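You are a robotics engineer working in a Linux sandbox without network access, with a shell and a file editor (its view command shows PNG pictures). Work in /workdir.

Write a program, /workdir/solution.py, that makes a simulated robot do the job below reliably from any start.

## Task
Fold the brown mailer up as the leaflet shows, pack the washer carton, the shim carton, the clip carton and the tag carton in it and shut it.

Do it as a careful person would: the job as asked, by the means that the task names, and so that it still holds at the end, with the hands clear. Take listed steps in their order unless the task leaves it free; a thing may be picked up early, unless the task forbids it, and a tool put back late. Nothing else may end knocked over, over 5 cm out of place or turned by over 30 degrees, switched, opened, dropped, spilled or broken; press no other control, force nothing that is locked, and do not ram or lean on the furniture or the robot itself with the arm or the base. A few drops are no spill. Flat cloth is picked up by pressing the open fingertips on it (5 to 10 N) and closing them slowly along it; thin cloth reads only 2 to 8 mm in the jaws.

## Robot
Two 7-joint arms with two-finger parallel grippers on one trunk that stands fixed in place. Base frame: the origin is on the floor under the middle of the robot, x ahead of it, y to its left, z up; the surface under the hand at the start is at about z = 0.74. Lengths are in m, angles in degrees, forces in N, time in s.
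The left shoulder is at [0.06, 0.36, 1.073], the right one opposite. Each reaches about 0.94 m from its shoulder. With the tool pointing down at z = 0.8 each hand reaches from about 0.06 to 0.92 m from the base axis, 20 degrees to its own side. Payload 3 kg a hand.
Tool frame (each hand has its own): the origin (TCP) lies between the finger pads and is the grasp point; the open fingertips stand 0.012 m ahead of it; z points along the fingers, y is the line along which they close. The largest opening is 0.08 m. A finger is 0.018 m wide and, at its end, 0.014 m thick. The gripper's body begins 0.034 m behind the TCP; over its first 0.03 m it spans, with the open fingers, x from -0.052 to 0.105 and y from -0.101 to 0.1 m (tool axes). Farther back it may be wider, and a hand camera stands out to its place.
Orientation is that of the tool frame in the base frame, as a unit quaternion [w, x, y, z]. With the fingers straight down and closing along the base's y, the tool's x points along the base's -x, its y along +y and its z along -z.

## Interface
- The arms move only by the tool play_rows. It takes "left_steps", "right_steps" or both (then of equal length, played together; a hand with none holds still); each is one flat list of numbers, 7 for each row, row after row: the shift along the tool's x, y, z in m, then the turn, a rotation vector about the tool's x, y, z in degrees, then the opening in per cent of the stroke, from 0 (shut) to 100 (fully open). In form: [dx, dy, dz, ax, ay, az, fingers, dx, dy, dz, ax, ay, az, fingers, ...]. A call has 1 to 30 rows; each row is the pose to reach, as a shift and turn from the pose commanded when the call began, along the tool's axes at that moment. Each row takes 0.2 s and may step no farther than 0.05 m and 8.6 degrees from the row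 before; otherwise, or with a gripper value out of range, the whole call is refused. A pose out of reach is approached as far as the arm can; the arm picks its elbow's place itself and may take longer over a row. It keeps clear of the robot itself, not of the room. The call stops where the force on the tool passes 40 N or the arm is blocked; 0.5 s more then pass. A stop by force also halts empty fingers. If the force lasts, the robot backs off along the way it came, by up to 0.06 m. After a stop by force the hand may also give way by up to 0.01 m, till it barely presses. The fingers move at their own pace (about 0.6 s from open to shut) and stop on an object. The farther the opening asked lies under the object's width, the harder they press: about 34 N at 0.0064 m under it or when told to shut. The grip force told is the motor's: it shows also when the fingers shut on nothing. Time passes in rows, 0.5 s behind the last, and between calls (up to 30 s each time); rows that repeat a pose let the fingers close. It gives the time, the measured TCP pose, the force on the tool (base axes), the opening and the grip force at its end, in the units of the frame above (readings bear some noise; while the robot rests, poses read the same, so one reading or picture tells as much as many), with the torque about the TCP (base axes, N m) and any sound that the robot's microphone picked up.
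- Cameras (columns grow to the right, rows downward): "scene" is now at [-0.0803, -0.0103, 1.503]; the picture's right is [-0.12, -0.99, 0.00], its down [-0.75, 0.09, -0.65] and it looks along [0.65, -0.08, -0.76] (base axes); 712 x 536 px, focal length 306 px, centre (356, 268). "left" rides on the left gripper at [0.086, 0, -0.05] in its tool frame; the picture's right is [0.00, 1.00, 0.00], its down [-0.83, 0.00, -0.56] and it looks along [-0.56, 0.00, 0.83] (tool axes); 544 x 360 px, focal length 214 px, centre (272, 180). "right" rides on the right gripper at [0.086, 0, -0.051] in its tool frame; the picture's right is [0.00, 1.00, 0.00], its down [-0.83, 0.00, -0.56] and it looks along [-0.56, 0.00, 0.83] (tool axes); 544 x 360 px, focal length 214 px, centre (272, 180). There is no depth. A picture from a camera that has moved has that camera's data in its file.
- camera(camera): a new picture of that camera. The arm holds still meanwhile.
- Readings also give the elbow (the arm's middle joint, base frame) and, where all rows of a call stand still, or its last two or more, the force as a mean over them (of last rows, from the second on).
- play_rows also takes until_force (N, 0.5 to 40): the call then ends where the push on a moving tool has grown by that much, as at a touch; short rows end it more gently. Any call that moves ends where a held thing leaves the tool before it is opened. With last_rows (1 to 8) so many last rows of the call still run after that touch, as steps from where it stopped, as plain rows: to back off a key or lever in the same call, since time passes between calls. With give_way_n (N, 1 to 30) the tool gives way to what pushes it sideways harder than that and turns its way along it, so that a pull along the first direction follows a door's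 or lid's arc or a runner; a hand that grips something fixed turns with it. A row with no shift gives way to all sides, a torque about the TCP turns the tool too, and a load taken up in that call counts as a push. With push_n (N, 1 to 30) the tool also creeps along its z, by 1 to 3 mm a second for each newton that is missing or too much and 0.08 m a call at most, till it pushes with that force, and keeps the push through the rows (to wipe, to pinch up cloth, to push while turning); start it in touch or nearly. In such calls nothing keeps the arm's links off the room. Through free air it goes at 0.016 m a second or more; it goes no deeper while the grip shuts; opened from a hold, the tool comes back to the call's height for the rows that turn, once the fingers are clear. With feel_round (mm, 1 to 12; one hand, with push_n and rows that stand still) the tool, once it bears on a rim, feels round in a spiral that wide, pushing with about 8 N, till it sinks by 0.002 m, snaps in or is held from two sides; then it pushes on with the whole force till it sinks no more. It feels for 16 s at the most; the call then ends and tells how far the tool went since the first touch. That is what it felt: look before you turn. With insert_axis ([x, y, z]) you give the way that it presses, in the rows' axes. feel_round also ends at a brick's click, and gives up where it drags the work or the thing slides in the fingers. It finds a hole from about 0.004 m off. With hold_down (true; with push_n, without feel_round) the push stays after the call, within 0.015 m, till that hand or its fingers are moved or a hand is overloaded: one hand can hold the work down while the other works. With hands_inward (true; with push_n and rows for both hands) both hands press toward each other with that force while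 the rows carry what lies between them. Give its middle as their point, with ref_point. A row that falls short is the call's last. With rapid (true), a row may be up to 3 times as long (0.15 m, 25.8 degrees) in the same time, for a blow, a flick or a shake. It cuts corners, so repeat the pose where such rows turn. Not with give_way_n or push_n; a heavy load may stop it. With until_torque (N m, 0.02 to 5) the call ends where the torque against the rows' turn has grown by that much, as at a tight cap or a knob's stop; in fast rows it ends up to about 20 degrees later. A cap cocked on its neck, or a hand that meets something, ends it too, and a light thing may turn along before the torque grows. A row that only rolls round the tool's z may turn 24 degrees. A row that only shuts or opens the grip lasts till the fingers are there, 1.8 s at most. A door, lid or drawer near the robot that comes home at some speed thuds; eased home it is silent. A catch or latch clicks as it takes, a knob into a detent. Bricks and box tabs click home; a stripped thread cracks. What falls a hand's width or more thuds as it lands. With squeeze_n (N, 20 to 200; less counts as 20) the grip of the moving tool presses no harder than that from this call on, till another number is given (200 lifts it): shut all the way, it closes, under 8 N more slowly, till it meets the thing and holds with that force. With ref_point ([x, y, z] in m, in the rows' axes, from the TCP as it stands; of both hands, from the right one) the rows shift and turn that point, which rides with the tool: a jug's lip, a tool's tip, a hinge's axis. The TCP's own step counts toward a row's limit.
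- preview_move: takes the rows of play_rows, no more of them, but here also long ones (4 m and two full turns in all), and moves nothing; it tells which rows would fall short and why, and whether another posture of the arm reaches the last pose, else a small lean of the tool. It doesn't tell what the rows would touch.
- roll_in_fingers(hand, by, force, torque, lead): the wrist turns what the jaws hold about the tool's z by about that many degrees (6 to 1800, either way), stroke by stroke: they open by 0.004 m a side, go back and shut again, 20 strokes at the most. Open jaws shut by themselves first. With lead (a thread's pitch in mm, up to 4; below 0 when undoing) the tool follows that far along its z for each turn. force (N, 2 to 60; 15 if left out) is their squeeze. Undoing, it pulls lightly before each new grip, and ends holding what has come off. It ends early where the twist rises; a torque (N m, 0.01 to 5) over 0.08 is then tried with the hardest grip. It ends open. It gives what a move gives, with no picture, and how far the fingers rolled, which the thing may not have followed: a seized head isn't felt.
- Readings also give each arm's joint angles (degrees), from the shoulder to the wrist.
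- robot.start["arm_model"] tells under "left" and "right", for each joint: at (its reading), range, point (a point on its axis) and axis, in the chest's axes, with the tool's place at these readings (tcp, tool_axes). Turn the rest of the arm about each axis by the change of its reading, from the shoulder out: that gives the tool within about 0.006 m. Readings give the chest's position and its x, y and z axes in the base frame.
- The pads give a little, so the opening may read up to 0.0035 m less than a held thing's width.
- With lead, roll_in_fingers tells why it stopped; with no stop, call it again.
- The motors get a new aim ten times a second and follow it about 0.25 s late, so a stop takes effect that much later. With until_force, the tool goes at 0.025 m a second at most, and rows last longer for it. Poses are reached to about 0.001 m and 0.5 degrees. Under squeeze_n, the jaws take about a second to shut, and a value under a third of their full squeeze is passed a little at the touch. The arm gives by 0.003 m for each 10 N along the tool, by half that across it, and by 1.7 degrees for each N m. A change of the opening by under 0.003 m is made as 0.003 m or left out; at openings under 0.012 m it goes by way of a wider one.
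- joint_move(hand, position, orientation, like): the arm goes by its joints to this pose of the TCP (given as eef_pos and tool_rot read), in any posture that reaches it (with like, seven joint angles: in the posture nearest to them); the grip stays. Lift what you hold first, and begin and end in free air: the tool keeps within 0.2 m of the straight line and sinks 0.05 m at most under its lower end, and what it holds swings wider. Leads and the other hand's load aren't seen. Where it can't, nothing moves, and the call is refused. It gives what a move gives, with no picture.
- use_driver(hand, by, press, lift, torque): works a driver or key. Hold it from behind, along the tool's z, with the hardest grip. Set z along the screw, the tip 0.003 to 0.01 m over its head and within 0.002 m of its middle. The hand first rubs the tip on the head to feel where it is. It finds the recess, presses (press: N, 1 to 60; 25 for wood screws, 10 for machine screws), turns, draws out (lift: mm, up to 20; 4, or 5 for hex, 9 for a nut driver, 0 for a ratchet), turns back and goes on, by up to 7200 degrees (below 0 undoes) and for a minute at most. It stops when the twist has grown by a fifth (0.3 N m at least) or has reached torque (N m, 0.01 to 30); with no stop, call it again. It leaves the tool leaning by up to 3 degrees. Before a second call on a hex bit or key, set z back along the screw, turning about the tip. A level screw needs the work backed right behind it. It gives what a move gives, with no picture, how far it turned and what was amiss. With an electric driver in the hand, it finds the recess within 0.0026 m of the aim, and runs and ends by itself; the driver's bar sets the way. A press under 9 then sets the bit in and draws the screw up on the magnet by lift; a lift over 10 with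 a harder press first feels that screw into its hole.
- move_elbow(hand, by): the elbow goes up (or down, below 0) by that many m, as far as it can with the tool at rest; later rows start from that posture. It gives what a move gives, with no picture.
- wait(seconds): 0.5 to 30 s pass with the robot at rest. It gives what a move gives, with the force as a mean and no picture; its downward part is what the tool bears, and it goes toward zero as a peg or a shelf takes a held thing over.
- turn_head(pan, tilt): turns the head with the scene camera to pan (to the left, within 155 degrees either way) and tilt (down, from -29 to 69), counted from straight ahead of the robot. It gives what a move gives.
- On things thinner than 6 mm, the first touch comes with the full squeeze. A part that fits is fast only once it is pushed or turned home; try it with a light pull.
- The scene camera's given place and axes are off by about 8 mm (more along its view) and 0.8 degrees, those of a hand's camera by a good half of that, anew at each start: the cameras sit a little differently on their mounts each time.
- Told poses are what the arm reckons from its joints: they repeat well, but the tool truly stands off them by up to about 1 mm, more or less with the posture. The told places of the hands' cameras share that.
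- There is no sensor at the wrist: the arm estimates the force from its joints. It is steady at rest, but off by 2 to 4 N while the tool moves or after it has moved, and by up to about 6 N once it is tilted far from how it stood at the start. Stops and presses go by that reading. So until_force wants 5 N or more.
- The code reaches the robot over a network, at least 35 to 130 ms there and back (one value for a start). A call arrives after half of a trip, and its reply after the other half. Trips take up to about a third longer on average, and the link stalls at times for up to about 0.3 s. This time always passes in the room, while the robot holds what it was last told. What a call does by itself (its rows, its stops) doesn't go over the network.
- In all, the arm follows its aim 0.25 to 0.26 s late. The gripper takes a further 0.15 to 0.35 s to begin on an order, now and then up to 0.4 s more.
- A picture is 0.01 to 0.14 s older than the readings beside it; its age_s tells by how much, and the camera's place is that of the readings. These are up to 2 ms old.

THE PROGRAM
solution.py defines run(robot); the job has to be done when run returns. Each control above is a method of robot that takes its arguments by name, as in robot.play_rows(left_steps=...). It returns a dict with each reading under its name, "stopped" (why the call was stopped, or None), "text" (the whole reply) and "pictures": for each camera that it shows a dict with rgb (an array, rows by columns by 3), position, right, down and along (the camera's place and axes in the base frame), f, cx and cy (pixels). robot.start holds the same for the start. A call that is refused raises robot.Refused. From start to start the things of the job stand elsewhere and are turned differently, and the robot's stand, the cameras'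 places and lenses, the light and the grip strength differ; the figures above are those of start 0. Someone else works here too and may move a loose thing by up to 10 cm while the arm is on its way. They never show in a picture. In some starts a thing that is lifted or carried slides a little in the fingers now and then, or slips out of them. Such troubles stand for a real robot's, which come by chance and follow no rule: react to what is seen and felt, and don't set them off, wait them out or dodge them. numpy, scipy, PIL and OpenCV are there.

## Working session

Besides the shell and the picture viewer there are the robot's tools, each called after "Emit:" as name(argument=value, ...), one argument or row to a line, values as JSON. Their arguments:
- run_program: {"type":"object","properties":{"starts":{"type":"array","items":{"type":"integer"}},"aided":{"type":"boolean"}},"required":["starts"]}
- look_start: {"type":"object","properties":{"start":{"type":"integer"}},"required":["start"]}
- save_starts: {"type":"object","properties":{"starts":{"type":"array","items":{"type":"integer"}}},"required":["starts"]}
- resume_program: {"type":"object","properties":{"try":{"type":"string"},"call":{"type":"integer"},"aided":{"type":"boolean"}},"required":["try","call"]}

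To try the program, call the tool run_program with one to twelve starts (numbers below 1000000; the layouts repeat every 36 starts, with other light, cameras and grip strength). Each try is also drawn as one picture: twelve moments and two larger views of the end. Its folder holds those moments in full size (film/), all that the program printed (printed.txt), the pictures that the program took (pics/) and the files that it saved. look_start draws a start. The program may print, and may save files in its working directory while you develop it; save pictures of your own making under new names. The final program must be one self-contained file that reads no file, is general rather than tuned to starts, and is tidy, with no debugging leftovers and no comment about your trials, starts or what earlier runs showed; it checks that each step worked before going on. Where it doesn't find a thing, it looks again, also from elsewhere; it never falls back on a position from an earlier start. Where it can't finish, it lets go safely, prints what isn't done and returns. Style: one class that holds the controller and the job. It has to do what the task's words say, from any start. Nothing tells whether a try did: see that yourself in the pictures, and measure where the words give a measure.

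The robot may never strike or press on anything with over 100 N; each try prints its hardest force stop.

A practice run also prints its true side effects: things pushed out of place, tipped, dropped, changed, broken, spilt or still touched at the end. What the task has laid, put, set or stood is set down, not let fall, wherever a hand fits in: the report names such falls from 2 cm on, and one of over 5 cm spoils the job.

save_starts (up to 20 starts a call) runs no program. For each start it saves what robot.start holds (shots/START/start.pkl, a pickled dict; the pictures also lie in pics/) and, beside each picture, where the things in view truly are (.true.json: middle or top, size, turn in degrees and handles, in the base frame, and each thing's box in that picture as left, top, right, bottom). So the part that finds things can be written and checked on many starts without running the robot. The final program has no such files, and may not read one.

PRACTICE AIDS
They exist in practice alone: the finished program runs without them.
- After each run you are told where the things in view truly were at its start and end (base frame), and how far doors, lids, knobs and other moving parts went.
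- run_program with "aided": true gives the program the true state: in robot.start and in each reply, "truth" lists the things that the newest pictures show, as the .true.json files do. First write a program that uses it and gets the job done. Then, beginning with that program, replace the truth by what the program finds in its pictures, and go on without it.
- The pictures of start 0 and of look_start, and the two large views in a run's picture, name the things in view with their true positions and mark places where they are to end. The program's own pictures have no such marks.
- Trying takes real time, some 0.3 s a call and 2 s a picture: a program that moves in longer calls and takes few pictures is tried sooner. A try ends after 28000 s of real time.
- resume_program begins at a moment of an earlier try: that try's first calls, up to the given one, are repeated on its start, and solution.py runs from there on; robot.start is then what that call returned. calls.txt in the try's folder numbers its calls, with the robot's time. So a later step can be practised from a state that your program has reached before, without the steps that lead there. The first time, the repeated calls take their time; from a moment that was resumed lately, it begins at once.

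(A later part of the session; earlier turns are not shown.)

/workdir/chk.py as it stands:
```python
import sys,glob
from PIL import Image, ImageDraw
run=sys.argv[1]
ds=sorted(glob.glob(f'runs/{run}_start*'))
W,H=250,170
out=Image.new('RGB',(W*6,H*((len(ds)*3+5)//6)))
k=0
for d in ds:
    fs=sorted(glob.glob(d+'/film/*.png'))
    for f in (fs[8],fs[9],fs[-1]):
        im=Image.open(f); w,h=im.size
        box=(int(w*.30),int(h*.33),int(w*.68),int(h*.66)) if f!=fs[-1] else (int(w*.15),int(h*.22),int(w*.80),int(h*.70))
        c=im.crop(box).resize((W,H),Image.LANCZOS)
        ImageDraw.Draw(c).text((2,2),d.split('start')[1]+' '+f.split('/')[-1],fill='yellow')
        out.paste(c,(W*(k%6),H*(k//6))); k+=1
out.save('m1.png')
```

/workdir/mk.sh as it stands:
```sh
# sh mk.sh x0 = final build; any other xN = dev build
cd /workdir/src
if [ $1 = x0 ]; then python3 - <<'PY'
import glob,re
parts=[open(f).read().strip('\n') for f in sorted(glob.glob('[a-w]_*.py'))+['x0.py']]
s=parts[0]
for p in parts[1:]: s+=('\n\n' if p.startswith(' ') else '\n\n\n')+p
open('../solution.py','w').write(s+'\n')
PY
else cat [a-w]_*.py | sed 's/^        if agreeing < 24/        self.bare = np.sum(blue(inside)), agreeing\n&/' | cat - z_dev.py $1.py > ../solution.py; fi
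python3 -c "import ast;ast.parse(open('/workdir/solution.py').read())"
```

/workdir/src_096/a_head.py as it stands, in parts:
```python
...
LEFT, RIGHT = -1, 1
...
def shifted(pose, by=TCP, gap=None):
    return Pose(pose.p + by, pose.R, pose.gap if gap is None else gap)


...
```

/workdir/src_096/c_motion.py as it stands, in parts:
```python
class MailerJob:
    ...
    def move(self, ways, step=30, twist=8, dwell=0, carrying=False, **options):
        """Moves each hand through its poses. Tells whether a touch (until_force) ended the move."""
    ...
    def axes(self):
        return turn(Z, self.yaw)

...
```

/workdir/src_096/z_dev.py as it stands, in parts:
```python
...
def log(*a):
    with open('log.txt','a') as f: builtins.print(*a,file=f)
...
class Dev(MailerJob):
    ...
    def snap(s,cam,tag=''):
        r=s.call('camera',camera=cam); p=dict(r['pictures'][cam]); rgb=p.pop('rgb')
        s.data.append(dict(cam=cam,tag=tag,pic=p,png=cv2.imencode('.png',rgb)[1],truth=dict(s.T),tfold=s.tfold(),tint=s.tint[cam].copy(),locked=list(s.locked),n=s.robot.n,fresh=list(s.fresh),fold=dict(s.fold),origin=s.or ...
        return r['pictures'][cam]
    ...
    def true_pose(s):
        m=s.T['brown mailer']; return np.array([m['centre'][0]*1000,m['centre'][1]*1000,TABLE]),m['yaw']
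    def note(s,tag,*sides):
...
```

View /workdir/m1.png

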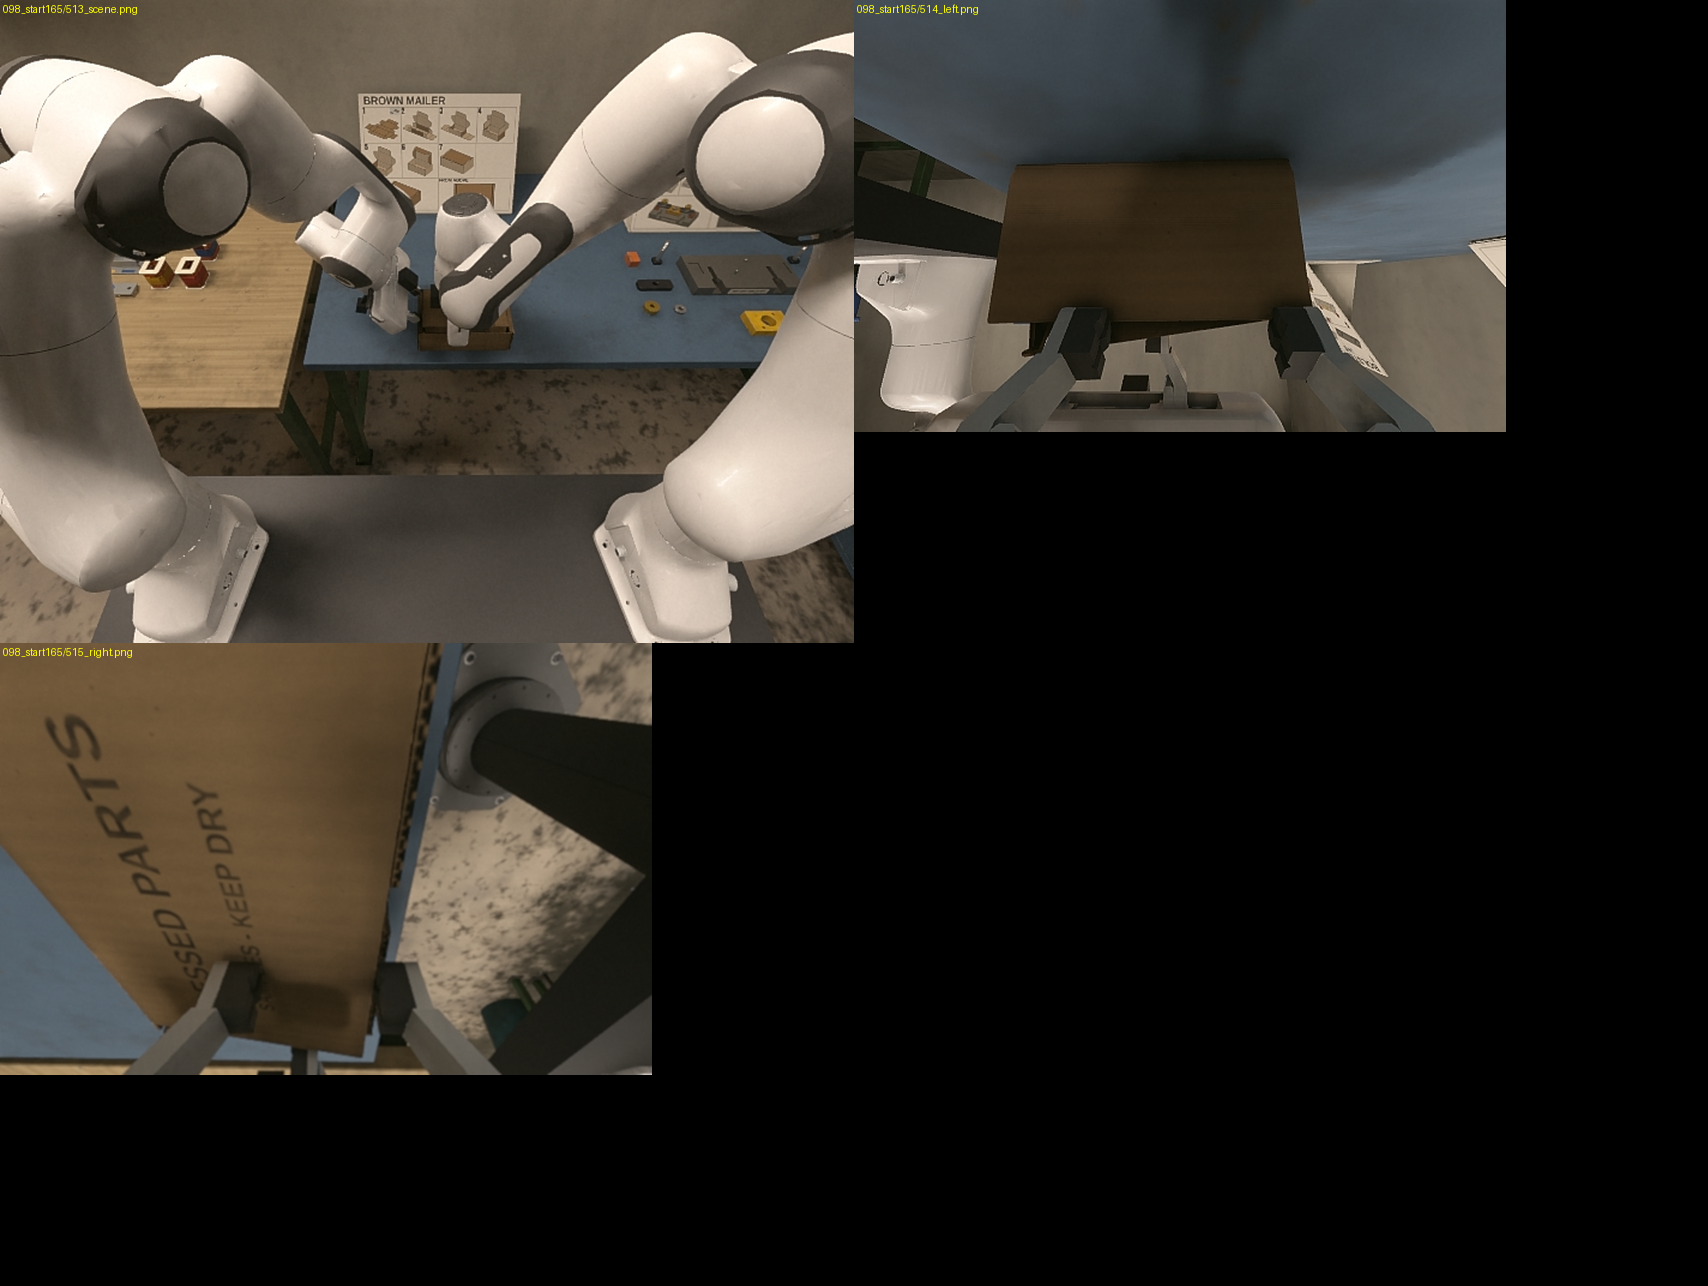

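Emit:
resume_program(
  try="096_start165",
  call=459,
  aided=true,
)

```text
start 165: the program ran to its end; ended at 873 s after 3 calls; force stops 0; side effects: mailer lid is still touched; mailer left side is still touched; picture: runs/099_start165/film.png
truly, at the start (base frame, m): brown mailer middle [0.56, -0.156, 0.741], turned -89.0 degrees; washer carton middle [0.611, 0.206, 0.749], turned -136.0 degrees; brown mailer inside top [0.564, -0.155, 0.743], turned -89.0 degrees; shim carton middle [0.459, 0.178, 0.749], turned -55.0 degrees; clip carton middle [0.423, -0.363, 0.749], turned 102.0 degrees; tag carton middle [0.765, -0.331, 0.749], turned -2.0 degrees; brown mailer right front ear middle [0.474, -0.279, 0.741], turned to -0.0 degrees (shut 90.0, open 0.0); brown mailer right wall top middle [0.564, -0.32, 0.741], turned to 0.0 degrees (shut 90.0, open 0.0); brown mailer right inner wall middle [0.565, -0.355, 0.741], turned to 0.0 degrees (shut 90.0, open 0.0); brown mailer right outer wall middle [0.563, -0.285, 0.741], turned to -0.0 degrees (shut 90.0, open 0.0); brown mailer front wall middle [0.469, -0.158, 0.741], turned to 0.0 degrees (shut 90.0, open 0.0); knurled nut middle [0.538, -0.515, 0.749], turned -90.0 degrees; brown mailer right back ear middle [0.652, -0.274, 0.741], turned to 0.0 degrees (shut 90.0, open 0.0); thick washer middle [0.538, -0.585, 0.744], turned -90.0 degrees; brown mailer back wall middle [0.65, -0.153, 0.741], turned to -0.0 degrees (shut 90.0, open 0.0); clamp strap middle [0.613, -0.55, 0.746], turned -90.0 degrees
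truly, at the end (base frame, m): brown mailer middle [0.491, -0.075, 0.741], turned -90.0 degrees; brown mailer left wall top middle [0.491, 0.02, 0.805], turned to 85.8 degrees (shut 90.0, open 0.0); brown mailer left outer wall middle [0.491, 0.023, 0.773], turned to 89.6 degrees (shut 90.0, open 0.0); brown mailer lid middle [0.494, -0.075, 0.806], turned to 89.9 degrees (shut 90.0, open 0.0); brown mailer left inner wall middle [0.491, 0.016, 0.774], turned to 93.5 degrees (shut 90.0, open 0.0); brown mailer tuck flap middle [0.436, -0.075, 0.779], turned to 89.5 degrees (shut 90.0, open 0.0); brown mailer front wall middle [0.432, -0.075, 0.773], turned to 90.0 degrees (shut 90.0, open 0.0); brown mailer back wall middle [0.551, -0.076, 0.773], turned to 88.6 degrees (shut 90.0, open 0.0); brown mailer right wall top middle [0.491, -0.171, 0.805], turned to 87.5 degrees (shut 90.0, open 0.0); brown mailer right outer wall middle [0.491, -0.174, 0.773], turned to 89.6 degrees (shut 90.0, open 0.0)
truly, parts that move: brown mailer right front ear turns from 90 (shut) to 0 (open) degrees: -0 at the start, -0 to -0 on the way, -0 at the end; brown mailer right wall top turns from 90 (shut) to 0 (open) degrees: 0 at the start, 0 to 87.5 on the way, 87.5 at the end; brown mailer right inner wall turns from 90 (shut) to 0 (open) degrees: 0 at the start, 0 to 0 on the way, 0 at the end; brown mailer right outer wall turns from 90 (shut) to 0 (open) degrees: -0 at the start, -0 to 89.6 on the way, 89.6 at the end; brown mailer front wall turns from 90 (shut) to 0 (open) degrees: 0 at the start, 0 to 90 on the way, 90 at the end; brown mailer right back ear turns from 90 (shut) to 0 (open) degrees: 0 at the start, 0 to 0 on the way, 0 at the end; brown mailer back wall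 turns from 90 (shut) to 0 (open) degrees: -0 at the start, -0 to 88.6 on the way, 88.6 at the end; brown mailer left wall top turns from 90 (shut) to 0 (open) degrees: 85.9 at the start, 85.8 to 85.9 on the way, 85.8 at the end
```

```bash
cd /workdir; ls -d runs/* | tail -3; cat runs/099_start165/log.txt; cat runs/099_start165/printed.txt; md5sum final_096.py solution.py
```

```text
runs/097_start165
runs/098_start165
runs/099_start165
872 at l:[-99.7, 13.5, 64.8] g60.0 F[-2, 1, 4] r:[-21.5, -34.0, 67.9] g40.3 F[-1, -2, 0] | m[0, 0, 1] 0 t0 bw=89 fw=90 liw=94 low=90 lwt=86 l=90 row=90 rwt=88 tf=90
    j left [33, 26, -1, 128, 88, 34, -138]
    j right [18, 20, 18, 136, -15, 25, -40]
{'left_wrist_torque': [-0.11, -0.1, 0.03], 'left_elbow': [0.2381, 0.245, 1.3221], 'right_wrist_torque': [0.03, -0.07, 0.09], 'right_elbow': [0.2272, -0.28, 1.3422]}
9f507530f229141742d71899b2de9042  final_096.py
d77fe481db2c31f491a3518fb9ecd126  solution.py
```

```bash
cd /workdir && grep -l "shut_lid\[" runs/0[5-9]*/log.txt | wc -l; grep -h "limit" runs/0[6-9]*/log.txt | grep -v note | sed 's/.*stopped in row [0-9]* //; s/: the force.*one / /' | sort | uniq -c | sort -rn | cut -c1-200; grep "limit" runs/0[5-9]*/log.txt | grep -E "shut_lid|clamp|stand_lid" | cut -c1-220
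```

```text
61
     28 (left hand) ['side_wall', 'lock_side', 'move', 'move']
     22 (right hand) ['side_wall', 'lock_side', 'move', 'move']
      9 (left hand) ['side_wall', 'raise_side', 'move', 'move']
      7 (left hand) ['packing', 'stow', 'pick_up', 'move', 'move']
      6 (left hand) ['side_wall', 'lock_side', 'move']
      5 Setback: stopped (right hand) ['back_wall', 'take_wing', 'swing']
      2 (right hand) ['back_wall', 'take_wing', 'move', 'move', 'move']
      1 (right hand) ['side_wall', 'lock_side', 'move', 'move', 'move']
      1 (right hand) ['packing', 'stow', 'carry', 'lower', 'move', 'move']
      1 (left hand) ['front_wall', 'fork_front', 'move', 'move']
      1 (left hand) ['closing', 'shut_lid', 'move', 'move']
      1 (left hand) ['carry', 'move', 'move']
      1 (left hand) ['bring_blank', 'clear_away', 'park', 'pick_up', 'release', 'jaws', 'move', 'move']
runs/054_start5/log.txt:SETBACK stopped in row 3 (right hand): the force on the tool passed its limit at 46 N (the readings are from after the stop); the commanded pose is now the measured one ['work', 'finish', 'flaps',
runs/076_start109/log.txt:   note #430 shut_lid: {'stopped in row 4 (left hand)': 'the force on the tool passed its limit at 40 N (the readings are from after the stop)'}
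runs/076_start109/log.txt:Setback: stopped in row 4 (left hand): the force on the tool passed its limit at 40 N (the readings are from after the stop); the commanded pose is now the measured one ['closing', 'shut_lid', '
```

```bash
cd /workdir && cat > src/x4.py <<'PY'
def main(j):
    j.snap('scene','x'); j.snap('left','x')
    j.origin,j.yaw=j.true_pose()
    j.goal[RIGHT]=shifted(j.goal[RIGHT],gap=40)
    j.note('at',LEFT,RIGHT)
    d=j.axes@np.array([0,1.76,-3.94])
    for i in range(8):
        try: j.move({RIGHT:shifted(j.goal[RIGHT],d/4)},dwell=2)
        except Setback as e: log(e); break
        j.snap('left','x'); j.note(f'step{i}',LEFT,RIGHT)
PY
sh mk.sh x4
```

```text
(no output)
```

Emit:
resume_program(
  try="096_start165",
  call=458,
  aided=true,
)

```text
start 165: the program ran to its end; ended at 882 s after 19 calls; force stops 0; side effects: mailer lid is still touched; mailer left side is still touched; picture: runs/100_start165/film.png
truly, at the start (base frame, m): brown mailer middle [0.56, -0.156, 0.741], turned -89.0 degrees; washer carton middle [0.611, 0.206, 0.749], turned -136.0 degrees; brown mailer inside top [0.564, -0.155, 0.743], turned -89.0 degrees; shim carton middle [0.459, 0.178, 0.749], turned -55.0 degrees; clip carton middle [0.423, -0.363, 0.749], turned 102.0 degrees; tag carton middle [0.765, -0.331, 0.749], turned -2.0 degrees; brown mailer right front ear middle [0.474, -0.279, 0.741], turned to -0.0 degrees (shut 90.0, open 0.0); brown mailer right wall top middle [0.564, -0.32, 0.741], turned to 0.0 degrees (shut 90.0, open 0.0); brown mailer right inner wall middle [0.565, -0.355, 0.741], turned to 0.0 degrees (shut 90.0, open 0.0); brown mailer right outer wall middle [0.563, -0.285, 0.741], turned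 to -0.0 degrees (shut 90.0, open 0.0); brown mailer front wall middle [0.469, -0.158, 0.741], turned to 0.0 degrees (shut 90.0, open 0.0); knurled nut middle [0.538, -0.515, 0.749], turned -90.0 degrees; brown mailer right back ear middle [0.652, -0.274, 0.741], turned to 0.0 degrees (shut 90.0, open 0.0); thick washer middle [0.538, -0.585, 0.744], turned -90.0 degrees; brown mailer back wall middle [0.65, -0.153, 0.741], turned to -0.0 degrees (shut 90.0, open 0.0); clamp strap middle [0.613, -0.55, 0.746], turned -90.0 degrees
truly, at the end (base frame, m): brown mailer middle [0.492, -0.075, 0.741], turned -90.0 degrees; brown mailer left wall top middle [0.492, 0.02, 0.805], turned to 85.8 degrees (shut 90.0, open 0.0); brown mailer lid middle [0.493, -0.075, 0.805], turned to 89.7 degrees (shut 90.0, open 0.0); brown mailer left outer wall middle [0.492, 0.023, 0.773], turned to 89.6 degrees (shut 90.0, open 0.0); brown mailer left inner wall middle [0.492, 0.016, 0.774], turned to 93.5 degrees (shut 90.0, open 0.0); brown mailer tuck flap middle [0.436, -0.075, 0.777], turned to 89.8 degrees (shut 90.0, open 0.0); brown mailer front wall middle [0.433, -0.075, 0.773], turned to 90.0 degrees (shut 90.0, open 0.0); brown mailer back wall middle [0.551, -0.076, 0.773], turned to 89.8 degrees (shut 90.0, open 0.0); brown mailer right wall top middle [0.491, -0.171, 0.805], turned to 87.5 degrees (shut 90.0, open 0.0); brown mailer right outer wall middle [0.491, -0.174, 0.773], turned to 89.6 degrees (shut 90.0, open 0.0)
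truly, parts that move: brown mailer right front ear turns from 90 (shut) to 0 (open) degrees: -0 at the start, -0 to -0 on the way, -0 at the end; brown mailer right wall top turns from 90 (shut) to 0 (open) degrees: 0 at the start, 0 to 87.5 on the way, 87.5 at the end; brown mailer right inner wall turns from 90 (shut) to 0 (open) degrees: 0 at the start, 0 to 0 on the way, 0 at the end; brown mailer right outer wall turns from 90 (shut) to 0 (open) degrees: -0 at the start, -0 to 89.6 on the way, 89.6 at the end; brown mailer front wall turns from 90 (shut) to 0 (open) degrees: 0 at the start, 0 to 90 on the way, 90 at the end; brown mailer right back ear turns from 90 (shut) to 0 (open) degrees: 0 at the start, 0 to 0 on the way, 0 at the end; brown mailer back wall turns from 90 (shut) to 0 (open) degrees: -0 at the start, -0 to 89.8 on the way, 89.8 at the end; brown mailer left wall top turns from 90 (shut) to 0 (open) degrees: 85.9 at the start, 85.8 to 85.9 on the way, 85.8 at the end
```

```bash
cd /workdir; cat runs/100_start165/log.txt | cut -c1-220; grep -n -B6 -A6 "note #430" runs/076_start109/log.txt | cut -c1-220
```

```text
870 at l:[-99.6, 15.3, 64.1] g59.7 F[-5, -1, 15] r:[-21.4, -32.8, 74.6] g42.0 F[1, -7, 6] | m[0, 0, 1] 0 t0 fw=90 lfe=90 liw=94 llw=99 low=90 lwt=86 l=86 row=90 rwt=88 tf=93
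872 step0 l:[-99.6, 15.4, 64.1] g59.7 F[-5, -1, 14] r:[-21.4, -32.4, 73.4] g42.0 F[0, -7, 6] | m[0, 0, 1] 0 t0 bw=87 fw=90 lfe=90 liw=94 llw=99 low=90 lwt=86 l=87 row=90 rwt=88 tf=92
873 step1 l:[-99.6, 15.4, 64.1] g59.7 F[-5, -1, 14] r:[-21.5, -32.3, 71.9] g42.0 F[0, -8, 5] | m[0, 0, 1] 0 t0 bw=87 fw=90 lfe=90 liw=94 llw=99 low=90 lwt=86 l=88 row=90 rwt=88 tf=91
874 step2 l:[-99.6, 15.5, 64.1] g59.7 F[-5, -1, 14] r:[-21.5, -31.9, 70.5] g42.0 F[1, -7, 5] | m[0, 0, 1] 0 t0 bw=86 fw=90 lfe=90 liw=94 llw=99 low=90 lwt=86 l=90 row=90 rwt=88 tf=89
   note #9 main: {'stopped in row 3 (right hand)': 'the held thing left the tool'}
877 step3 l:[-99.7, 15.6, 64.6] g60.0 F[-3, 1, 2] r:[-21.8, -30.3, 70.6] g40.0 F[0, -2, -1] | m[0, 3, 1] 0 t0 fw=90 lfe=90 liw=94 llw=99 low=90 lwt=86 l=89 row=90 rwt=88 tf=91
878 step4 l:[-99.8, 15.5, 64.5] g60.0 F[-3, 1, 2] r:[-21.8, -30.5, 69.6] g40.0 F[-1, -2, 0] | m[0, 3, 1] 0 t0 fw=90 lfe=90 liw=94 llw=99 low=90 lwt=86 l=89 row=90 rwt=88 tf=91
880 step5 l:[-99.8, 15.5, 64.5] g60.0 F[-3, 1, 1] r:[-21.8, -29.5, 68.7] g40.0 F[0, -2, 0] | m[0, 3, 1] 0 t0 fw=90 lfe=90 liw=94 low=90 lwt=86 l=89 row=90 rwt=88 tf=90
881 step6 l:[-99.8, 15.5, 64.5] g60.0 F[-3, 1, 1] r:[-21.8, -29.7, 68.1] g40.0 F[0, -2, 0] | m[0, 3, 1] 0 t0 fw=90 lfe=90 liw=94 low=90 lwt=86 l=89 row=90 rwt=88 tf=90
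882 step7 l:[-99.8, 15.5, 64.5] g60.0 F[-3, 1, 1] r:[-21.7, -28.8, 67.1] g40.0 F[0, -2, 0] | m[0, 3, 1] 0 t0 fw=90 lfe=90 liw=94 low=90 lwt=86 l=90 row=90 rwt=88 tf=90
130-STAGE 13 True #404
131-   locate 0.4 bare/agree 0/453 err[-0.4, 2.0] -0.2
132-   read lid=-20/-22
133-797 #416 clamp[-1]->None | m[0, -2, 1] 0 t0 bw=90 fw=90 lfe=90 liw=95 llw=101 low=90 lwt=85 l=-22 rlw=100 tf=64
134-813 #422 stand_lid[1]->None | m[0, -1, 1] 0 t0 bw=91 fw=90 lfe=90 liw=95 llw=101 low=90 lwt=85 l=5 rlw=100 tf=64
135-   read lid=8/5
136:   note #430 shut_lid: {'stopped in row 4 (left hand)': 'the force on the tool passed its limit at 40 N (the readings are from after the stop)'}
137-Setback: stopped in row 4 (left hand): the force on the tool passed its limit at 40 N (the readings are from after the stop); the commanded pose is now the measured one ['closing', 'shut_lid', 'move', 'move']
138-   match 0.63
139-Setback: joint_move was refused: it found no way there; nothing moved ['recover', 'size_up', 'inspect', 'swing', 'call', 'call']
140-   match 0.64
141-Setback: joint_move was refused: it found no way there; nothing moved ['recover', 'size_up', 'inspect', 'swing', 'call', 'call']
142-   match 0.64
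```

```bash
cd /workdir
sh mk.sh x2; cat sm.py | head -40
```

```text
import sys,re
L=open(sys.argv[1]+'/log.txt').read().split('\n'); W=int(sys.argv[2]); out=[]
mn=[int(m.group(1)) for l in L if (m:=re.search(r'locate [\d.]+ bare/agree \d+/(\d+)',l))]
for l in L:
    l=l.replace('; the commanded pose is now the measured one','').replace('the force on the tool ','').replace(' (the readings are from after the stop)','')
    if m:=re.search(r'#(\d+) lock_side\[(.*?)\]->(\w+)',l): out.append(f"lock{m[2]} #{m[1]} {m[3]} "+' '.join(re.findall(r'[lr]wt=\d+',l)))
    elif m:=re.search(r"#(\d+) stow\['(\w+)'.*?( c\[.*?t\d+) \| (m\[.*?\])",l): out.append(f"{m[2][0]}#{m[1]}{m[3]}".replace(" ","").replace("t0",""))
    elif m:=re.search(r'#(\d+) shut_lid.*',l): out.append(f"shut #{m[1]} "+' '.join(re.findall(r' (l=-?\d+|tf=\d+|[lr]lw=\d+)',l)))
    elif re.search(r'Setback|SETBACK|CRASH|Error|FAIL|False #|Not done|packed and|recover\[|take_wing',l): out.append(l[:W])
    elif 'note' in l and 'click' not in l and not ('held thing' in l): out.append(l[:W])
    elif m:=re.search(r'spot \w+ ([\d.]+)',l):
        if float(m[1])<.8: out.append(l.strip())
    elif l.startswith('   read'):
        for n,a,b in re.findall(r'([a-z][a-z +-]*)=(-?\d+)/(-?\d+)',l[7:]):
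            if abs(int(a)-int(b))>7 and 'side' not in n or (n=='lid' and int(b)>70): out.append(f'read {n} {a}/{b}')
print(' | '.join(out)); print('  least agree',min(mn) if mn else None)
```

Emit:
run_program(
  starts=[167,168,169,170,171,172,173,174,175,176,177,178],
  aided=true,
)

```text
start 167: the program ran to its end; ended at 854 s after 447 calls; force stops 0; side effects: none; picture: runs/101_start167/film.png
truly, at the start (base frame, m): brown mailer middle [0.6, 0.075, 0.741], turned -39.0 degrees; washer carton middle [0.533, 0.381, 0.749], turned -160.0 degrees; brown mailer inside top [0.603, 0.079, 0.743], turned -39.0 degrees; shim carton middle [0.784, 0.385, 0.749], turned -104.0 degrees; clip carton middle [0.507, -0.142, 0.749], turned -82.0 degrees; tag carton middle [0.605, -0.186, 0.749], turned 12.0 degrees; brown mailer front wall middle [0.544, 0.005, 0.741], turned to 0.0 degrees (shut 90.0, open 0.0); brown mailer left lid wing middle [0.626, 0.285, 0.741], turned to 0.0 degrees (shut 90.0, open 0.0); brown mailer left back ear middle [0.561, 0.221, 0.741], turned to 0.0 degrees (shut 90.0, open 0.0); brown mailer left front ear middle [0.45, 0.081, 0.741], turned to -0.0 degrees (shut 90.0, open 0.0); brown mailer right front ear middle [0.639, -0.07, 0.741], turned to -0.0 degrees (shut 90.0, open 0.0); brown mailer left inner wall middle [0.445, 0.2, 0.741], turned to -0.0 degrees (shut 90.0, open 0.0); brown mailer left wall top middle [0.471, 0.178, 0.741], turned to -0.0 degrees (shut 90.0, open 0.0); brown mailer left outer wall middle [0.499, 0.157, 0.741], turned to -0.0 degrees (shut 90.0, open 0.0); brown mailer right outer wall middle [0.702, -0.006, 0.741], turned to -0.0 degrees (shut 90.0, open 0.0); brown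 mailer lid middle [0.712, 0.216, 0.741], turned to -0.0 degrees (shut 90.0, open 0.0)
truly, at the end (base frame, m): brown mailer left wall top middle [0.553, 0.183, 0.805], turned to 87.6 degrees (shut 90.0, open 0.0); thick washer middle [0.588, -0.385, 0.744], turned -90.0 degrees; knurled nut middle [0.588, -0.315, 0.749], turned -90.0 degrees; die holder middle [0.543, -0.56, 0.749], turned -90.0 degrees; brown mailer left outer wall middle [0.553, 0.186, 0.773], turned to 89.6 degrees (shut 90.0, open 0.0); brown mailer left inner wall middle [0.553, 0.179, 0.774], turned to 91.7 degrees (shut 90.0, open 0.0); brown mailer left lid wing middle [0.554, 0.171, 0.78], turned to 99.9 degrees (shut 90.0, open 0.0); clamp strap middle [0.663, -0.35, 0.746], turned -90.0 degrees; brown mailer front wall middle [0.494, 0.088, 0.773], turned to 90.0 degrees (shut 90.0, open 0.0); brown mailer lid middle [0.555, 0.088, 0.803], turned to 91.5 degrees (shut 90.0, open 0.0)
truly, parts that move: brown mailer front wall turns from 90 (shut) to 0 (open) degrees: 0 at the start, 0 to 124.3 on the way, 90 at the end; brown mailer left lid wing turns from 90 (shut) to 0 (open) degrees: 0 at the start, 0 to 169.6 on the way, 99.9 at the end; brown mailer left back ear turns from 90 (shut) to 0 (open) degrees: 0 at the start, -38.6 to 150.3 on the way, 89.5 at the end; brown mailer left front ear turns from 90 (shut) to 0 (open) degrees: -0 at the start, -0 to 153.1 on the way, 89.5 at the end; brown mailer right front ear turns from 90 (shut) to 0 (open) degrees: -0 at the start, -0 to 150.5 on the way, 89.5 at the end; brown mailer left inner wall turns from 90 (shut) to 0 (open) degrees: -0 at the start, -0 to 115.9 on the way, 91.7 at the end; brown mailer left wall top turns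 from 90 (shut) to 0 (open) degrees: -0 at the start, -0 to 99.2 on the way, 87.6 at the end; brown mailer left outer wall turns from 90 (shut) to 0 (open) degrees: -0 at the start, -0.9 to 90.4 on the way, 89.6 at the end

start 168: the program ran to its end; ended at 828 s after 445 calls; force stops 0; side effects: none; picture: runs/101_start168/film.png
truly, at the start (base frame, m): brown mailer middle [0.584, 0.023, 0.741], turned -96.0 degrees; washer carton middle [0.776, 0.284, 0.749], turned -120.0 degrees; brown mailer inside top [0.588, 0.023, 0.743], turned -96.0 degrees; shim carton middle [0.516, 0.339, 0.749], turned -71.0 degrees; clip carton middle [0.459, -0.188, 0.749], turned 147.0 degrees; tag carton middle [0.723, -0.21, 0.749], turned 169.0 degrees; brown mailer left inner wall middle [0.603, 0.222, 0.741], turned to 0.0 degrees (shut 90.0, open 0.0); brown mailer left wall top middle [0.599, 0.187, 0.741], turned to 0.0 degrees (shut 90.0, open 0.0); brown mailer left front ear middle [0.506, 0.152, 0.741], turned to -0.0 degrees (shut 90.0, open 0.0); brown mailer left outer wall middle [0.596, 0.153, 0.741], turned to -0.0 degrees (shut 90.0, open 0.0); brown mailer right inner wall middle [0.564, -0.175, 0.741], turned to 0.0 degrees (shut 90.0, open 0.0); heel block middle [0.698, -0.37, 0.75], turned -90.0 degrees; knurled nut middle [0.538, -0.365, 0.749], turned -90.0 degrees; brown mailer right wall top middle [0.568, -0.141, 0.741], turned to 0.0 degrees (shut 90.0, open 0.0); brown mailer left back ear middle [0.684, 0.135, 0.741], turned to 0.0 degrees (shut 90.0, open 0.0); clamp strap middle [0.613, -0.4, 0.746], turned -90.0 degrees
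truly, at the end (base frame, m): knurled nut middle [0.538, -0.365, 0.749], turned -90.0 degrees; thick washer middle [0.538, -0.435, 0.744], turned -90.0 degrees; brown mailer left wall top middle [0.495, 0.137, 0.805], turned to 88.0 degrees (shut 90.0, open 0.0); clamp strap middle [0.613, -0.4, 0.746], turned -90.0 degrees; die holder middle [0.493, -0.61, 0.749], turned -90.0 degrees; brown mailer left outer wall middle [0.495, 0.14, 0.773], turned to 89.6 degrees (shut 90.0, open 0.0); brown mailer left lid wing middle [0.498, 0.125, 0.78], turned to 99.3 degrees (shut 90.0, open 0.0); tee bolt middle [0.698, -0.435, 0.776], turned -90.0 degrees; heel block middle [0.698, -0.37, 0.75], turned -90.0 degrees; brown mailer right wall top middle [0.507, -0.053, 0.805], turned to 88.0 degrees (shut 90.0, open 0.0); slotted bolster middle [0.639, -0.61, 0.76], turned -90.0 degrees
truly, parts that move: brown mailer left inner wall turns from 90 (shut) to 0 (open) degrees: 0 at the start, 0 to 119 on the way, 91.4 at the end; brown mailer left wall top turns from 90 (shut) to 0 (open) degrees: 0 at the start, 0 to 99.3 on the way, 88 at the end; brown mailer left front ear turns from 90 (shut) to 0 (open) degrees: -0 at the start, -0 to 151.9 on the way, 89.5 at the end; brown mailer left outer wall turns from 90 (shut) to 0 (open) degrees: -0 at the start, -0.4 to 90.4 on the way, 89.6 at the end; brown mailer right inner wall turns from 90 (shut) to 0 (open) degrees: 0 at the start, 0 to 119.1 on the way, 91.4 at the end; brown mailer right wall top turns from 90 (shut) to 0 (open) degrees: 0 at the start, 0 to 99.3 on the way, 88 at the end; brown mailer left back ear turns from 90 (shut) to 0 (open) degrees: 0 at the start, -38.6 to 152.5 on the way, 89.5 at the end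; brown mailer right back ear turns from 90 (shut) to 0 (open) degrees: 0 at the start, -66.5 to 154.9 on the way, 89.5 at the end

start 169: the program ran to its end; ended at 843 s after 451 calls; force stops 0; side effects: none; picture: runs/101_start169/film.png
truly, at the start (base frame, m): brown mailer middle [0.572, -0.023, 0.741], turned -81.0 degrees; washer carton middle [0.752, 0.216, 0.749], turned 18.0 degrees; brown mailer inside top [0.576, -0.022, 0.743], turned -81.0 degrees; shim carton middle [0.579, 0.316, 0.749], turned 144.0 degrees; clip carton middle [0.708, -0.303, 0.749], turned -82.0 degrees; tag carton middle [0.514, -0.381, 0.749], turned -162.0 degrees; brown mailer right front ear middle [0.503, -0.156, 0.741], turned to -0.0 degrees (shut 90.0, open 0.0); brown mailer right inner wall middle [0.603, -0.219, 0.741], turned to 0.0 degrees (shut 90.0, open 0.0); brown mailer right wall top middle [0.598, -0.186, 0.741], turned to 0.0 degrees (shut 90.0, open 0.0); brown mailer right outer wall middle [0.593, -0.151, 0.741], turned to -0.0 degrees (shut 90.0, open 0.0); knurled nut middle [0.588, -0.415, 0.749], turned -90.0 degrees; brown mailer left back ear middle [0.642, 0.111, 0.741], turned to 0.0 degrees (shut 90.0, open 0.0); brown mailer left inner wall middle [0.542, 0.174, 0.741], turned to 0.0 degrees (shut 90.0, open 0.0); brown mailer left wall top middle [0.547, 0.14, 0.741], turned to 0.0 degrees (shut 90.0, open 0.0); brown mailer left outer wall middle [0.552, 0.106, 0.741], turned to -0.0 degrees (shut 90.0, open 0.0); brown mailer left lid wing middle [0.733, 0.114, 0.741], turned to 0.0 degrees (shut 90.0, open 0.0)
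truly, at the end (base frame, m): knurled nut middle [0.588, -0.415, 0.749], turned -90.0 degrees; thick washer middle [0.588, -0.485, 0.744], turned -90.0 degrees; clamp strap middle [0.663, -0.45, 0.746], turned -90.0 degrees; brown mailer left wall top middle [0.547, 0.097, 0.805], turned to 87.8 degrees (shut 90.0, open 0.0); brown mailer right wall top middle [0.552, -0.093, 0.805], turned to 87.7 degrees (shut 90.0, open 0.0); die holder middle [0.543, -0.66, 0.749], turned -90.0 degrees; brown mailer left outer wall middle [0.547, 0.1, 0.773], turned to 89.6 degrees (shut 90.0, open 0.0); brown mailer right outer wall middle [0.552, -0.097, 0.773], turned to 89.6 degrees (shut 90.0, open 0.0); brown mailer left lid wing middle [0.549, 0.085, 0.78], turned to 99.4 degrees (shut 90.0, open 0.0); brown mailer right inner wall middle [0.552, -0.09, 0.774], turned to 91.7 degrees (shut 90.0, open 0.0)
truly, parts that move: brown mailer right front ear turns from 90 (shut) to 0 (open) degrees: -0 at the start, -0 to 152.4 on the way, 89.5 at the end; brown mailer right inner wall turns from 90 (shut) to 0 (open) degrees: 0 at the start, 0 to 111 on the way, 91.7 at the end; brown mailer right wall top turns from 90 (shut) to 0 (open) degrees: 0 at the start, 0 to 99.1 on the way, 87.7 at the end; brown mailer right outer wall turns from 90 (shut) to 0 (open) degrees: -0 at the start, -0.5 to 90.4 on the way, 89.6 at the end; brown mailer left back ear turns from 90 (shut) to 0 (open) degrees: 0 at the start, -39.3 to 155.5 on the way, 89.5 at the end; brown mailer left inner wall turns from 90 (shut) to 0 (open) degrees: 0 at the start, 0 to 112.4 on the way, 91.6 at the end; brown mailer left wall top turns from 90 (shut) to 0 (open) degrees: 0 at the start, 0 to 99.2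 on the way, 87.8 at the end; brown mailer left outer wall turns from 90 (shut) to 0 (open) degrees: -0 at the start, -0 to 90.4 on the way, 89.6 at the end

start 170: the program ran to its end; ended at 949 s after 507 calls; force stops 1, the hardest at 40 N; side effects: none; picture: runs/101_start170/film.png
truly, at the start (base frame, m): brown mailer middle [0.504, 0.07, 0.741], turned -55.0 degrees; washer carton middle [0.517, 0.354, 0.749], turned 26.0 degrees; brown mailer inside top [0.507, 0.072, 0.743], turned -55.0 degrees; shim carton middle [0.65, 0.313, 0.749], turned -147.0 degrees; clip carton middle [0.745, -0.228, 0.749], turned -52.0 degrees; tag carton middle [0.476, -0.269, 0.749], turned -178.0 degrees; brown mailer left lid wing middle [0.589, 0.263, 0.741], turned to 0.0 degrees (shut 90.0, open 0.0); brown mailer left back ear middle [0.508, 0.22, 0.741], turned to 0.0 degrees (shut 90.0, open 0.0); brown mailer left inner wall middle [0.39, 0.233, 0.741], turned to 0.0 degrees (shut 90.0, open 0.0); brown mailer left wall top middle [0.41, 0.205, 0.741], turned to 0.0 degrees (shut 90.0, open 0.0); brown mailer left outer wall middle [0.43, 0.177, 0.741], turned to -0.0 degrees (shut 90.0, open 0.0); brown mailer lid middle [0.651, 0.172, 0.741], turned to -0.0 degrees (shut 90.0, open 0.0); brown mailer back wall middle [0.578, 0.121, 0.741], turned to -0.0 degrees (shut 90.0, open 0.0); brown mailer right inner wall middle [0.617, -0.094, 0.741], turned to 0.0 degrees (shut 90.0, open 0.0); brown mailer right front ear middle [0.499, -0.081, 0.741], turned to -0.0 degrees (shut 90.0, open 0.0); brown mailer right wall top middle [0.597, -0.066, 0.741], turned to 0.0 degrees (shut 90.0, open 0.0)
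truly, at the end (base frame, m): knurled nut middle [0.488, -0.365, 0.749], turned -90.0 degrees; thick washer middle [0.488, -0.435, 0.744], turned -90.0 degrees; clamp strap middle [0.563, -0.4, 0.746], turned -90.0 degrees; die holder middle [0.443, -0.61, 0.749], turned -90.0 degrees; brown mailer left wall top middle [0.452, 0.129, 0.805], turned to 87.6 degrees (shut 90.0, open 0.0); brown mailer left outer wall middle [0.452, 0.132, 0.773], turned to 89.6 degrees (shut 90.0, open 0.0); tee bolt middle [0.648, -0.435, 0.776], turned -90.0 degrees; brown mailer left inner wall middle [0.452, 0.125, 0.774], turned to 91.7 degrees (shut 90.0, open 0.0); brown mailer left lid wing middle [0.453, 0.116, 0.78], turned to 99.8 degrees (shut 90.0, open 0.0); heel block middle [0.648, -0.37, 0.75], turned -90.0 degrees; slotted bolster middle [0.589, -0.61, 0.76], turned -90.0 degrees; brown mailer right wall top middle [0.449, -0.062, 0.805], turned to 87.9 degrees (shut 90.0, open 0.0); brown mailer right outer wall middle [0.449, -0.065, 0.773], turned to 89.6 degrees (shut 90.0, open 0.0); brown mailer right inner wall middle [0.449, -0.058, 0.774], turned to 91.4 degrees (shut 90.0, open 0.0); brown mailer lid middle [0.452, 0.033, 0.803], turned to 91.5 degrees (shut 90.0, open 0.0); brown mailer right lid wing middle [0.45, -0.05, 0.78], turned to 99.1 degrees (shut 90.0, open 0.0)
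truly, parts that move: brown mailer left lid wing turns from 90 (shut) to 0 (open) degrees: 0 at the start, 0 to 168.7 on the way, 99.8 at the end; brown mailer left back ear turns from 90 (shut) to 0 (open) degrees: 0 at the start, -38.3 to 155.8 on the way, 89.5 at the end; brown mailer left inner wall turns from 90 (shut) to 0 (open) degrees: 0 at the start, -0.1 to 119.6 on the way, 91.7 at the end; brown mailer left wall top turns from 90 (shut) to 0 (open) degrees: 0 at the start, -0.1 to 99.3 on the way, 87.6 at the end; brown mailer left outer wall turns from 90 (shut) to 0 (open) degrees: -0 at the start, -0.1 to 90.4 on the way, 89.6 at the end; brown mailer lid turns from 90 (shut) to 0 (open) degrees: -0 at the start, -74.2 to 91.5 on the way, 91.5 at the end; brown mailer back wall turns from 90 (shut) to 0 (open) degrees: -0 at the start, -5.2 to 104.5 on the way, 90.3 at the end; brown mailer right inner wall turns from 90 (shut) to 0 (open) degrees: 0 at the start, 0 to 119.9 on the way, 91.4 at the end

start 171: the program ran to its end; ended at 915 s after 502 calls; force stops 0; side effects: none; picture: runs/101_start171/film.png
truly, at the start (base frame, m): brown mailer middle [0.479, 0.005, 0.741], turned -97.0 degrees; washer carton middle [0.428, 0.273, 0.749], turned 67.0 degrees; brown mailer inside top [0.483, 0.005, 0.743], turned -97.0 degrees; shim carton middle [0.64, 0.197, 0.749], turned 5.0 degrees; clip carton middle [0.438, -0.313, 0.749], turned -136.0 degrees; tag carton middle [0.613, -0.329, 0.749], turned 90.0 degrees; brown mailer right inner wall middle [0.453, -0.192, 0.741], turned to 0.0 degrees (shut 90.0, open 0.0); brown mailer right wall top middle [0.458, -0.158, 0.741], turned to 0.0 degrees (shut 90.0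, open 0.0); brown mailer right outer wall middle [0.462, -0.124, 0.741], turned to -0.0 degrees (shut 90.0, open 0.0); brown mailer right back ear middle [0.552, -0.127, 0.741], turned to 0.0 degrees (shut 90.0, open 0.0); brown mailer right front ear middle [0.375, -0.104, 0.741], turned to -0.0 degrees (shut 90.0, open 0.0); knurled nut middle [0.488, -0.415, 0.749], turned -90.0 degrees; brown mailer right lid wing middle [0.644, -0.128, 0.741], turned to 0.0 degrees (shut 90.0, open 0.0); brown mailer left wall top middle [0.501, 0.169, 0.741], turned to 0.0 degrees (shut 90.0, open 0.0); brown mailer left back ear middle [0.583, 0.114, 0.741], turned to 0.0 degrees (shut 90.0, open 0.0); brown mailer left inner wall middle [0.505, 0.203, 0.741], turned to 0.0 degrees (shut 90.0, open 0.0)
truly, at the end (base frame, m): knurled nut middle [0.488, -0.415, 0.749], turned -90.0 degrees; thick washer middle [0.488, -0.485, 0.744], turned -90.0 degrees; clamp strap middle [0.563, -0.45, 0.746], turned -90.0 degrees; brown mailer left wall top middle [0.45, 0.098, 0.805], turned to 87.9 degrees (shut 90.0, open 0.0); brown mailer right wall top middle [0.447, -0.093, 0.805], turned to 87.9 degrees (shut 90.0, open 0.0); tee bolt middle [0.648, -0.485, 0.776], turned -90.0 degrees; heel block middle [0.648, -0.42, 0.75], turned -90.0 degrees; die holder middle [0.443, -0.66, 0.749], turned -90.0 degrees; brown mailer left outer wall middle [0.45, 0.101, 0.773], turned to 89.6 degrees (shut 90.0, open 0.0); brown mailer right outer wall middle [0.447, -0.096, 0.773], turned to 89.6 degrees (shut 90.0, open 0.0); brown mailer left inner wall middle [0.45, 0.094, 0.774], turned to 91.5 degrees (shut 90.0, open 0.0); brown mailer left lid wing middle [0.451, 0.086, 0.78],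 turned to 99.8 degrees (shut 90.0, open 0.0); brown mailer right inner wall middle [0.447, -0.089, 0.774], turned to 91.4 degrees (shut 90.0, open 0.0); brown mailer right lid wing middle [0.449, -0.08, 0.78], turned to 99.9 degrees (shut 90.0, open 0.0); slotted bolster middle [0.589, -0.66, 0.76], turned -90.0 degrees
truly, parts that move: brown mailer right inner wall turns from 90 (shut) to 0 (open) degrees: 0 at the start, 0 to 112.8 on the way, 91.4 at the end; brown mailer right wall top turns from 90 (shut) to 0 (open) degrees: 0 at the start, 0 to 99 on the way, 87.9 at the end; brown mailer right outer wall turns from 90 (shut) to 0 (open) degrees: -0 at the start, -0 to 90.4 on the way, 89.6 at the end; brown mailer right back ear turns from 90 (shut) to 0 (open) degrees: 0 at the start, -64.4 to 155.6 on the way, 89.5 at the end; brown mailer right front ear turns from 90 (shut) to 0 (open) degrees: -0 at the start, -0 to 155 on the way, 89.5 at the end; brown mailer right lid wing turns from 90 (shut) to 0 (open) degrees: 0 at the start, -7.4 to 168.7 on the way, 99.9 at the end; brown mailer left wall top turns from 90 (shut) to 0 (open) degrees: 0 at the start, 0 to 99.3 on the way, 87.9 at the end; brown mailer left back ear turns from 90 (shut) to 0 (open) degrees: 0 at the start, -36.5 to 153.5 on the way, 89.5 at the end

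start 172: the program ran to its end; ended at 959 s after 519 calls; force stops 0; side effects: none; picture: runs/101_start172/film.png
truly, at the start (base frame, m): brown mailer middle [0.528, -0.017, 0.741], turned -87.0 degrees; washer carton middle [0.741, 0.211, 0.749], turned 147.0 degrees; brown mailer inside top [0.532, -0.017, 0.743], turned -87.0 degrees; shim carton middle [0.512, 0.3, 0.749], turned 126.0 degrees; clip carton middle [0.502, -0.303, 0.749], turned 147.0 degrees; tag carton middle [0.697, -0.222, 0.749], turned -175.0 degrees; brown mailer right wall top middle [0.536, -0.182, 0.741], turned to 0.0 degrees (shut 90.0, open 0.0); brown mailer right outer wall middle [0.535, -0.147, 0.741], turned to -0.0 degrees (shut 90.0, open 0.0); brown mailer right front ear middle [0.445, -0.143, 0.741], turned to -0.0 degrees (shut 90.0, open 0.0); brown mailer right inner wall middle [0.538, -0.216, 0.741], turned to 0.0 degrees (shut 90.0, open 0.0); brown mailer right back ear middle [0.623, -0.134, 0.741], turned to 0.0 degrees (shut 90.0, open 0.0); brown mailer front wall middle [0.438, -0.022, 0.741], turned to 0.0 degrees (shut 90.0, open 0.0); brown mailer left wall top middle [0.52, 0.147, 0.741], turned to 0.0 degrees (shut 90.0, open 0.0); brown mailer left inner wall middle [0.518, 0.182, 0.741], turned to 0.0 degrees (shut 90.0, open 0.0); brown mailer left outer wall middle [0.521, 0.113, 0.741], turned to -0.0 degrees (shut 90.0, open 0.0); brown mailer left back ear middle [0.611, 0.108, 0.741], turned to 0.0 degrees (shut 90.0, open 0.0)
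truly, at the end (base frame, m): knurled nut middle [0.538, -0.415, 0.749], turned -90.0 degrees; thick washer middle [0.538, -0.485, 0.744], turned -90.0 degrees; clamp strap middle [0.613, -0.45, 0.746], turned -90.0 degrees; brown mailer left wall top middle [0.502, 0.098, 0.805], turned to 87.6 degrees (shut 90.0, open 0.0); brown mailer right wall top middle [0.497, -0.093, 0.805], turned to 87.4 degrees (shut 90.0, open 0.0); die holder middle [0.493, -0.66, 0.749], turned -90.0 degrees; brown mailer left outer wall middle [0.502, 0.101, 0.773], turned to 89.6 degrees (shut 90.0, open 0.0); brown mailer right outer wall middle [0.497, -0.096, 0.773], turned to 89.6 degrees (shut 90.0, open 0.0); brown mailer right inner wall middle [0.497, -0.089, 0.774], turned to 91.9 degrees (shut 90.0, open 0.0); brown mailer left lid wing middle [0.503, 0.085, 0.78], turned to 99.9 degrees (shut 90.0, open 0.0); brown mailer right lid wing middle [0.499, -0.081, 0.78], turned to 99.7 degrees (shut 90.0, open 0.0); tee bolt middle [0.698, -0.485, 0.776], turned -90.0 degrees; heel block middle [0.698, -0.42, 0.75], turned -90.0 degrees
truly, parts that move: brown mailer right wall top turns from 90 (shut) to 0 (open) degrees: 0 at the start, 0 to 99.2 on the way, 87.4 at the end; brown mailer right outer wall turns from 90 (shut) to 0 (open) degrees: -0 at the start, -1.3 to 90.4 on the way, 89.6 at the end; brown mailer right front ear turns from 90 (shut) to 0 (open) degrees: -0 at the start, -0 to 152.4 on the way, 89.5 at the end; brown mailer right inner wall turns from 90 (shut) to 0 (open) degrees: 0 at the start, 0 to 119.2 on the way, 91.9 at the end; brown mailer right back ear turns from 90 (shut) to 0 (open) degrees: 0 at the start, -66.9 to 155.1 on the way, 89.5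 at the end; brown mailer front wall turns from 90 (shut) to 0 (open) degrees: 0 at the start, 0 to 125.5 on the way, 90 at the end; brown mailer left wall top turns from 90 (shut) to 0 (open) degrees: 0 at the start, 0 to 99.3 on the way, 87.6 at the end; brown mailer left inner wall turns from 90 (shut) to 0 (open) degrees: 0 at the start, 0 to 119.1 on the way, 91.7 at the end

start 173: the program ran to its end; ended at 856 s after 446 calls; force stops 0; side effects: none; picture: runs/101_start173/film.png
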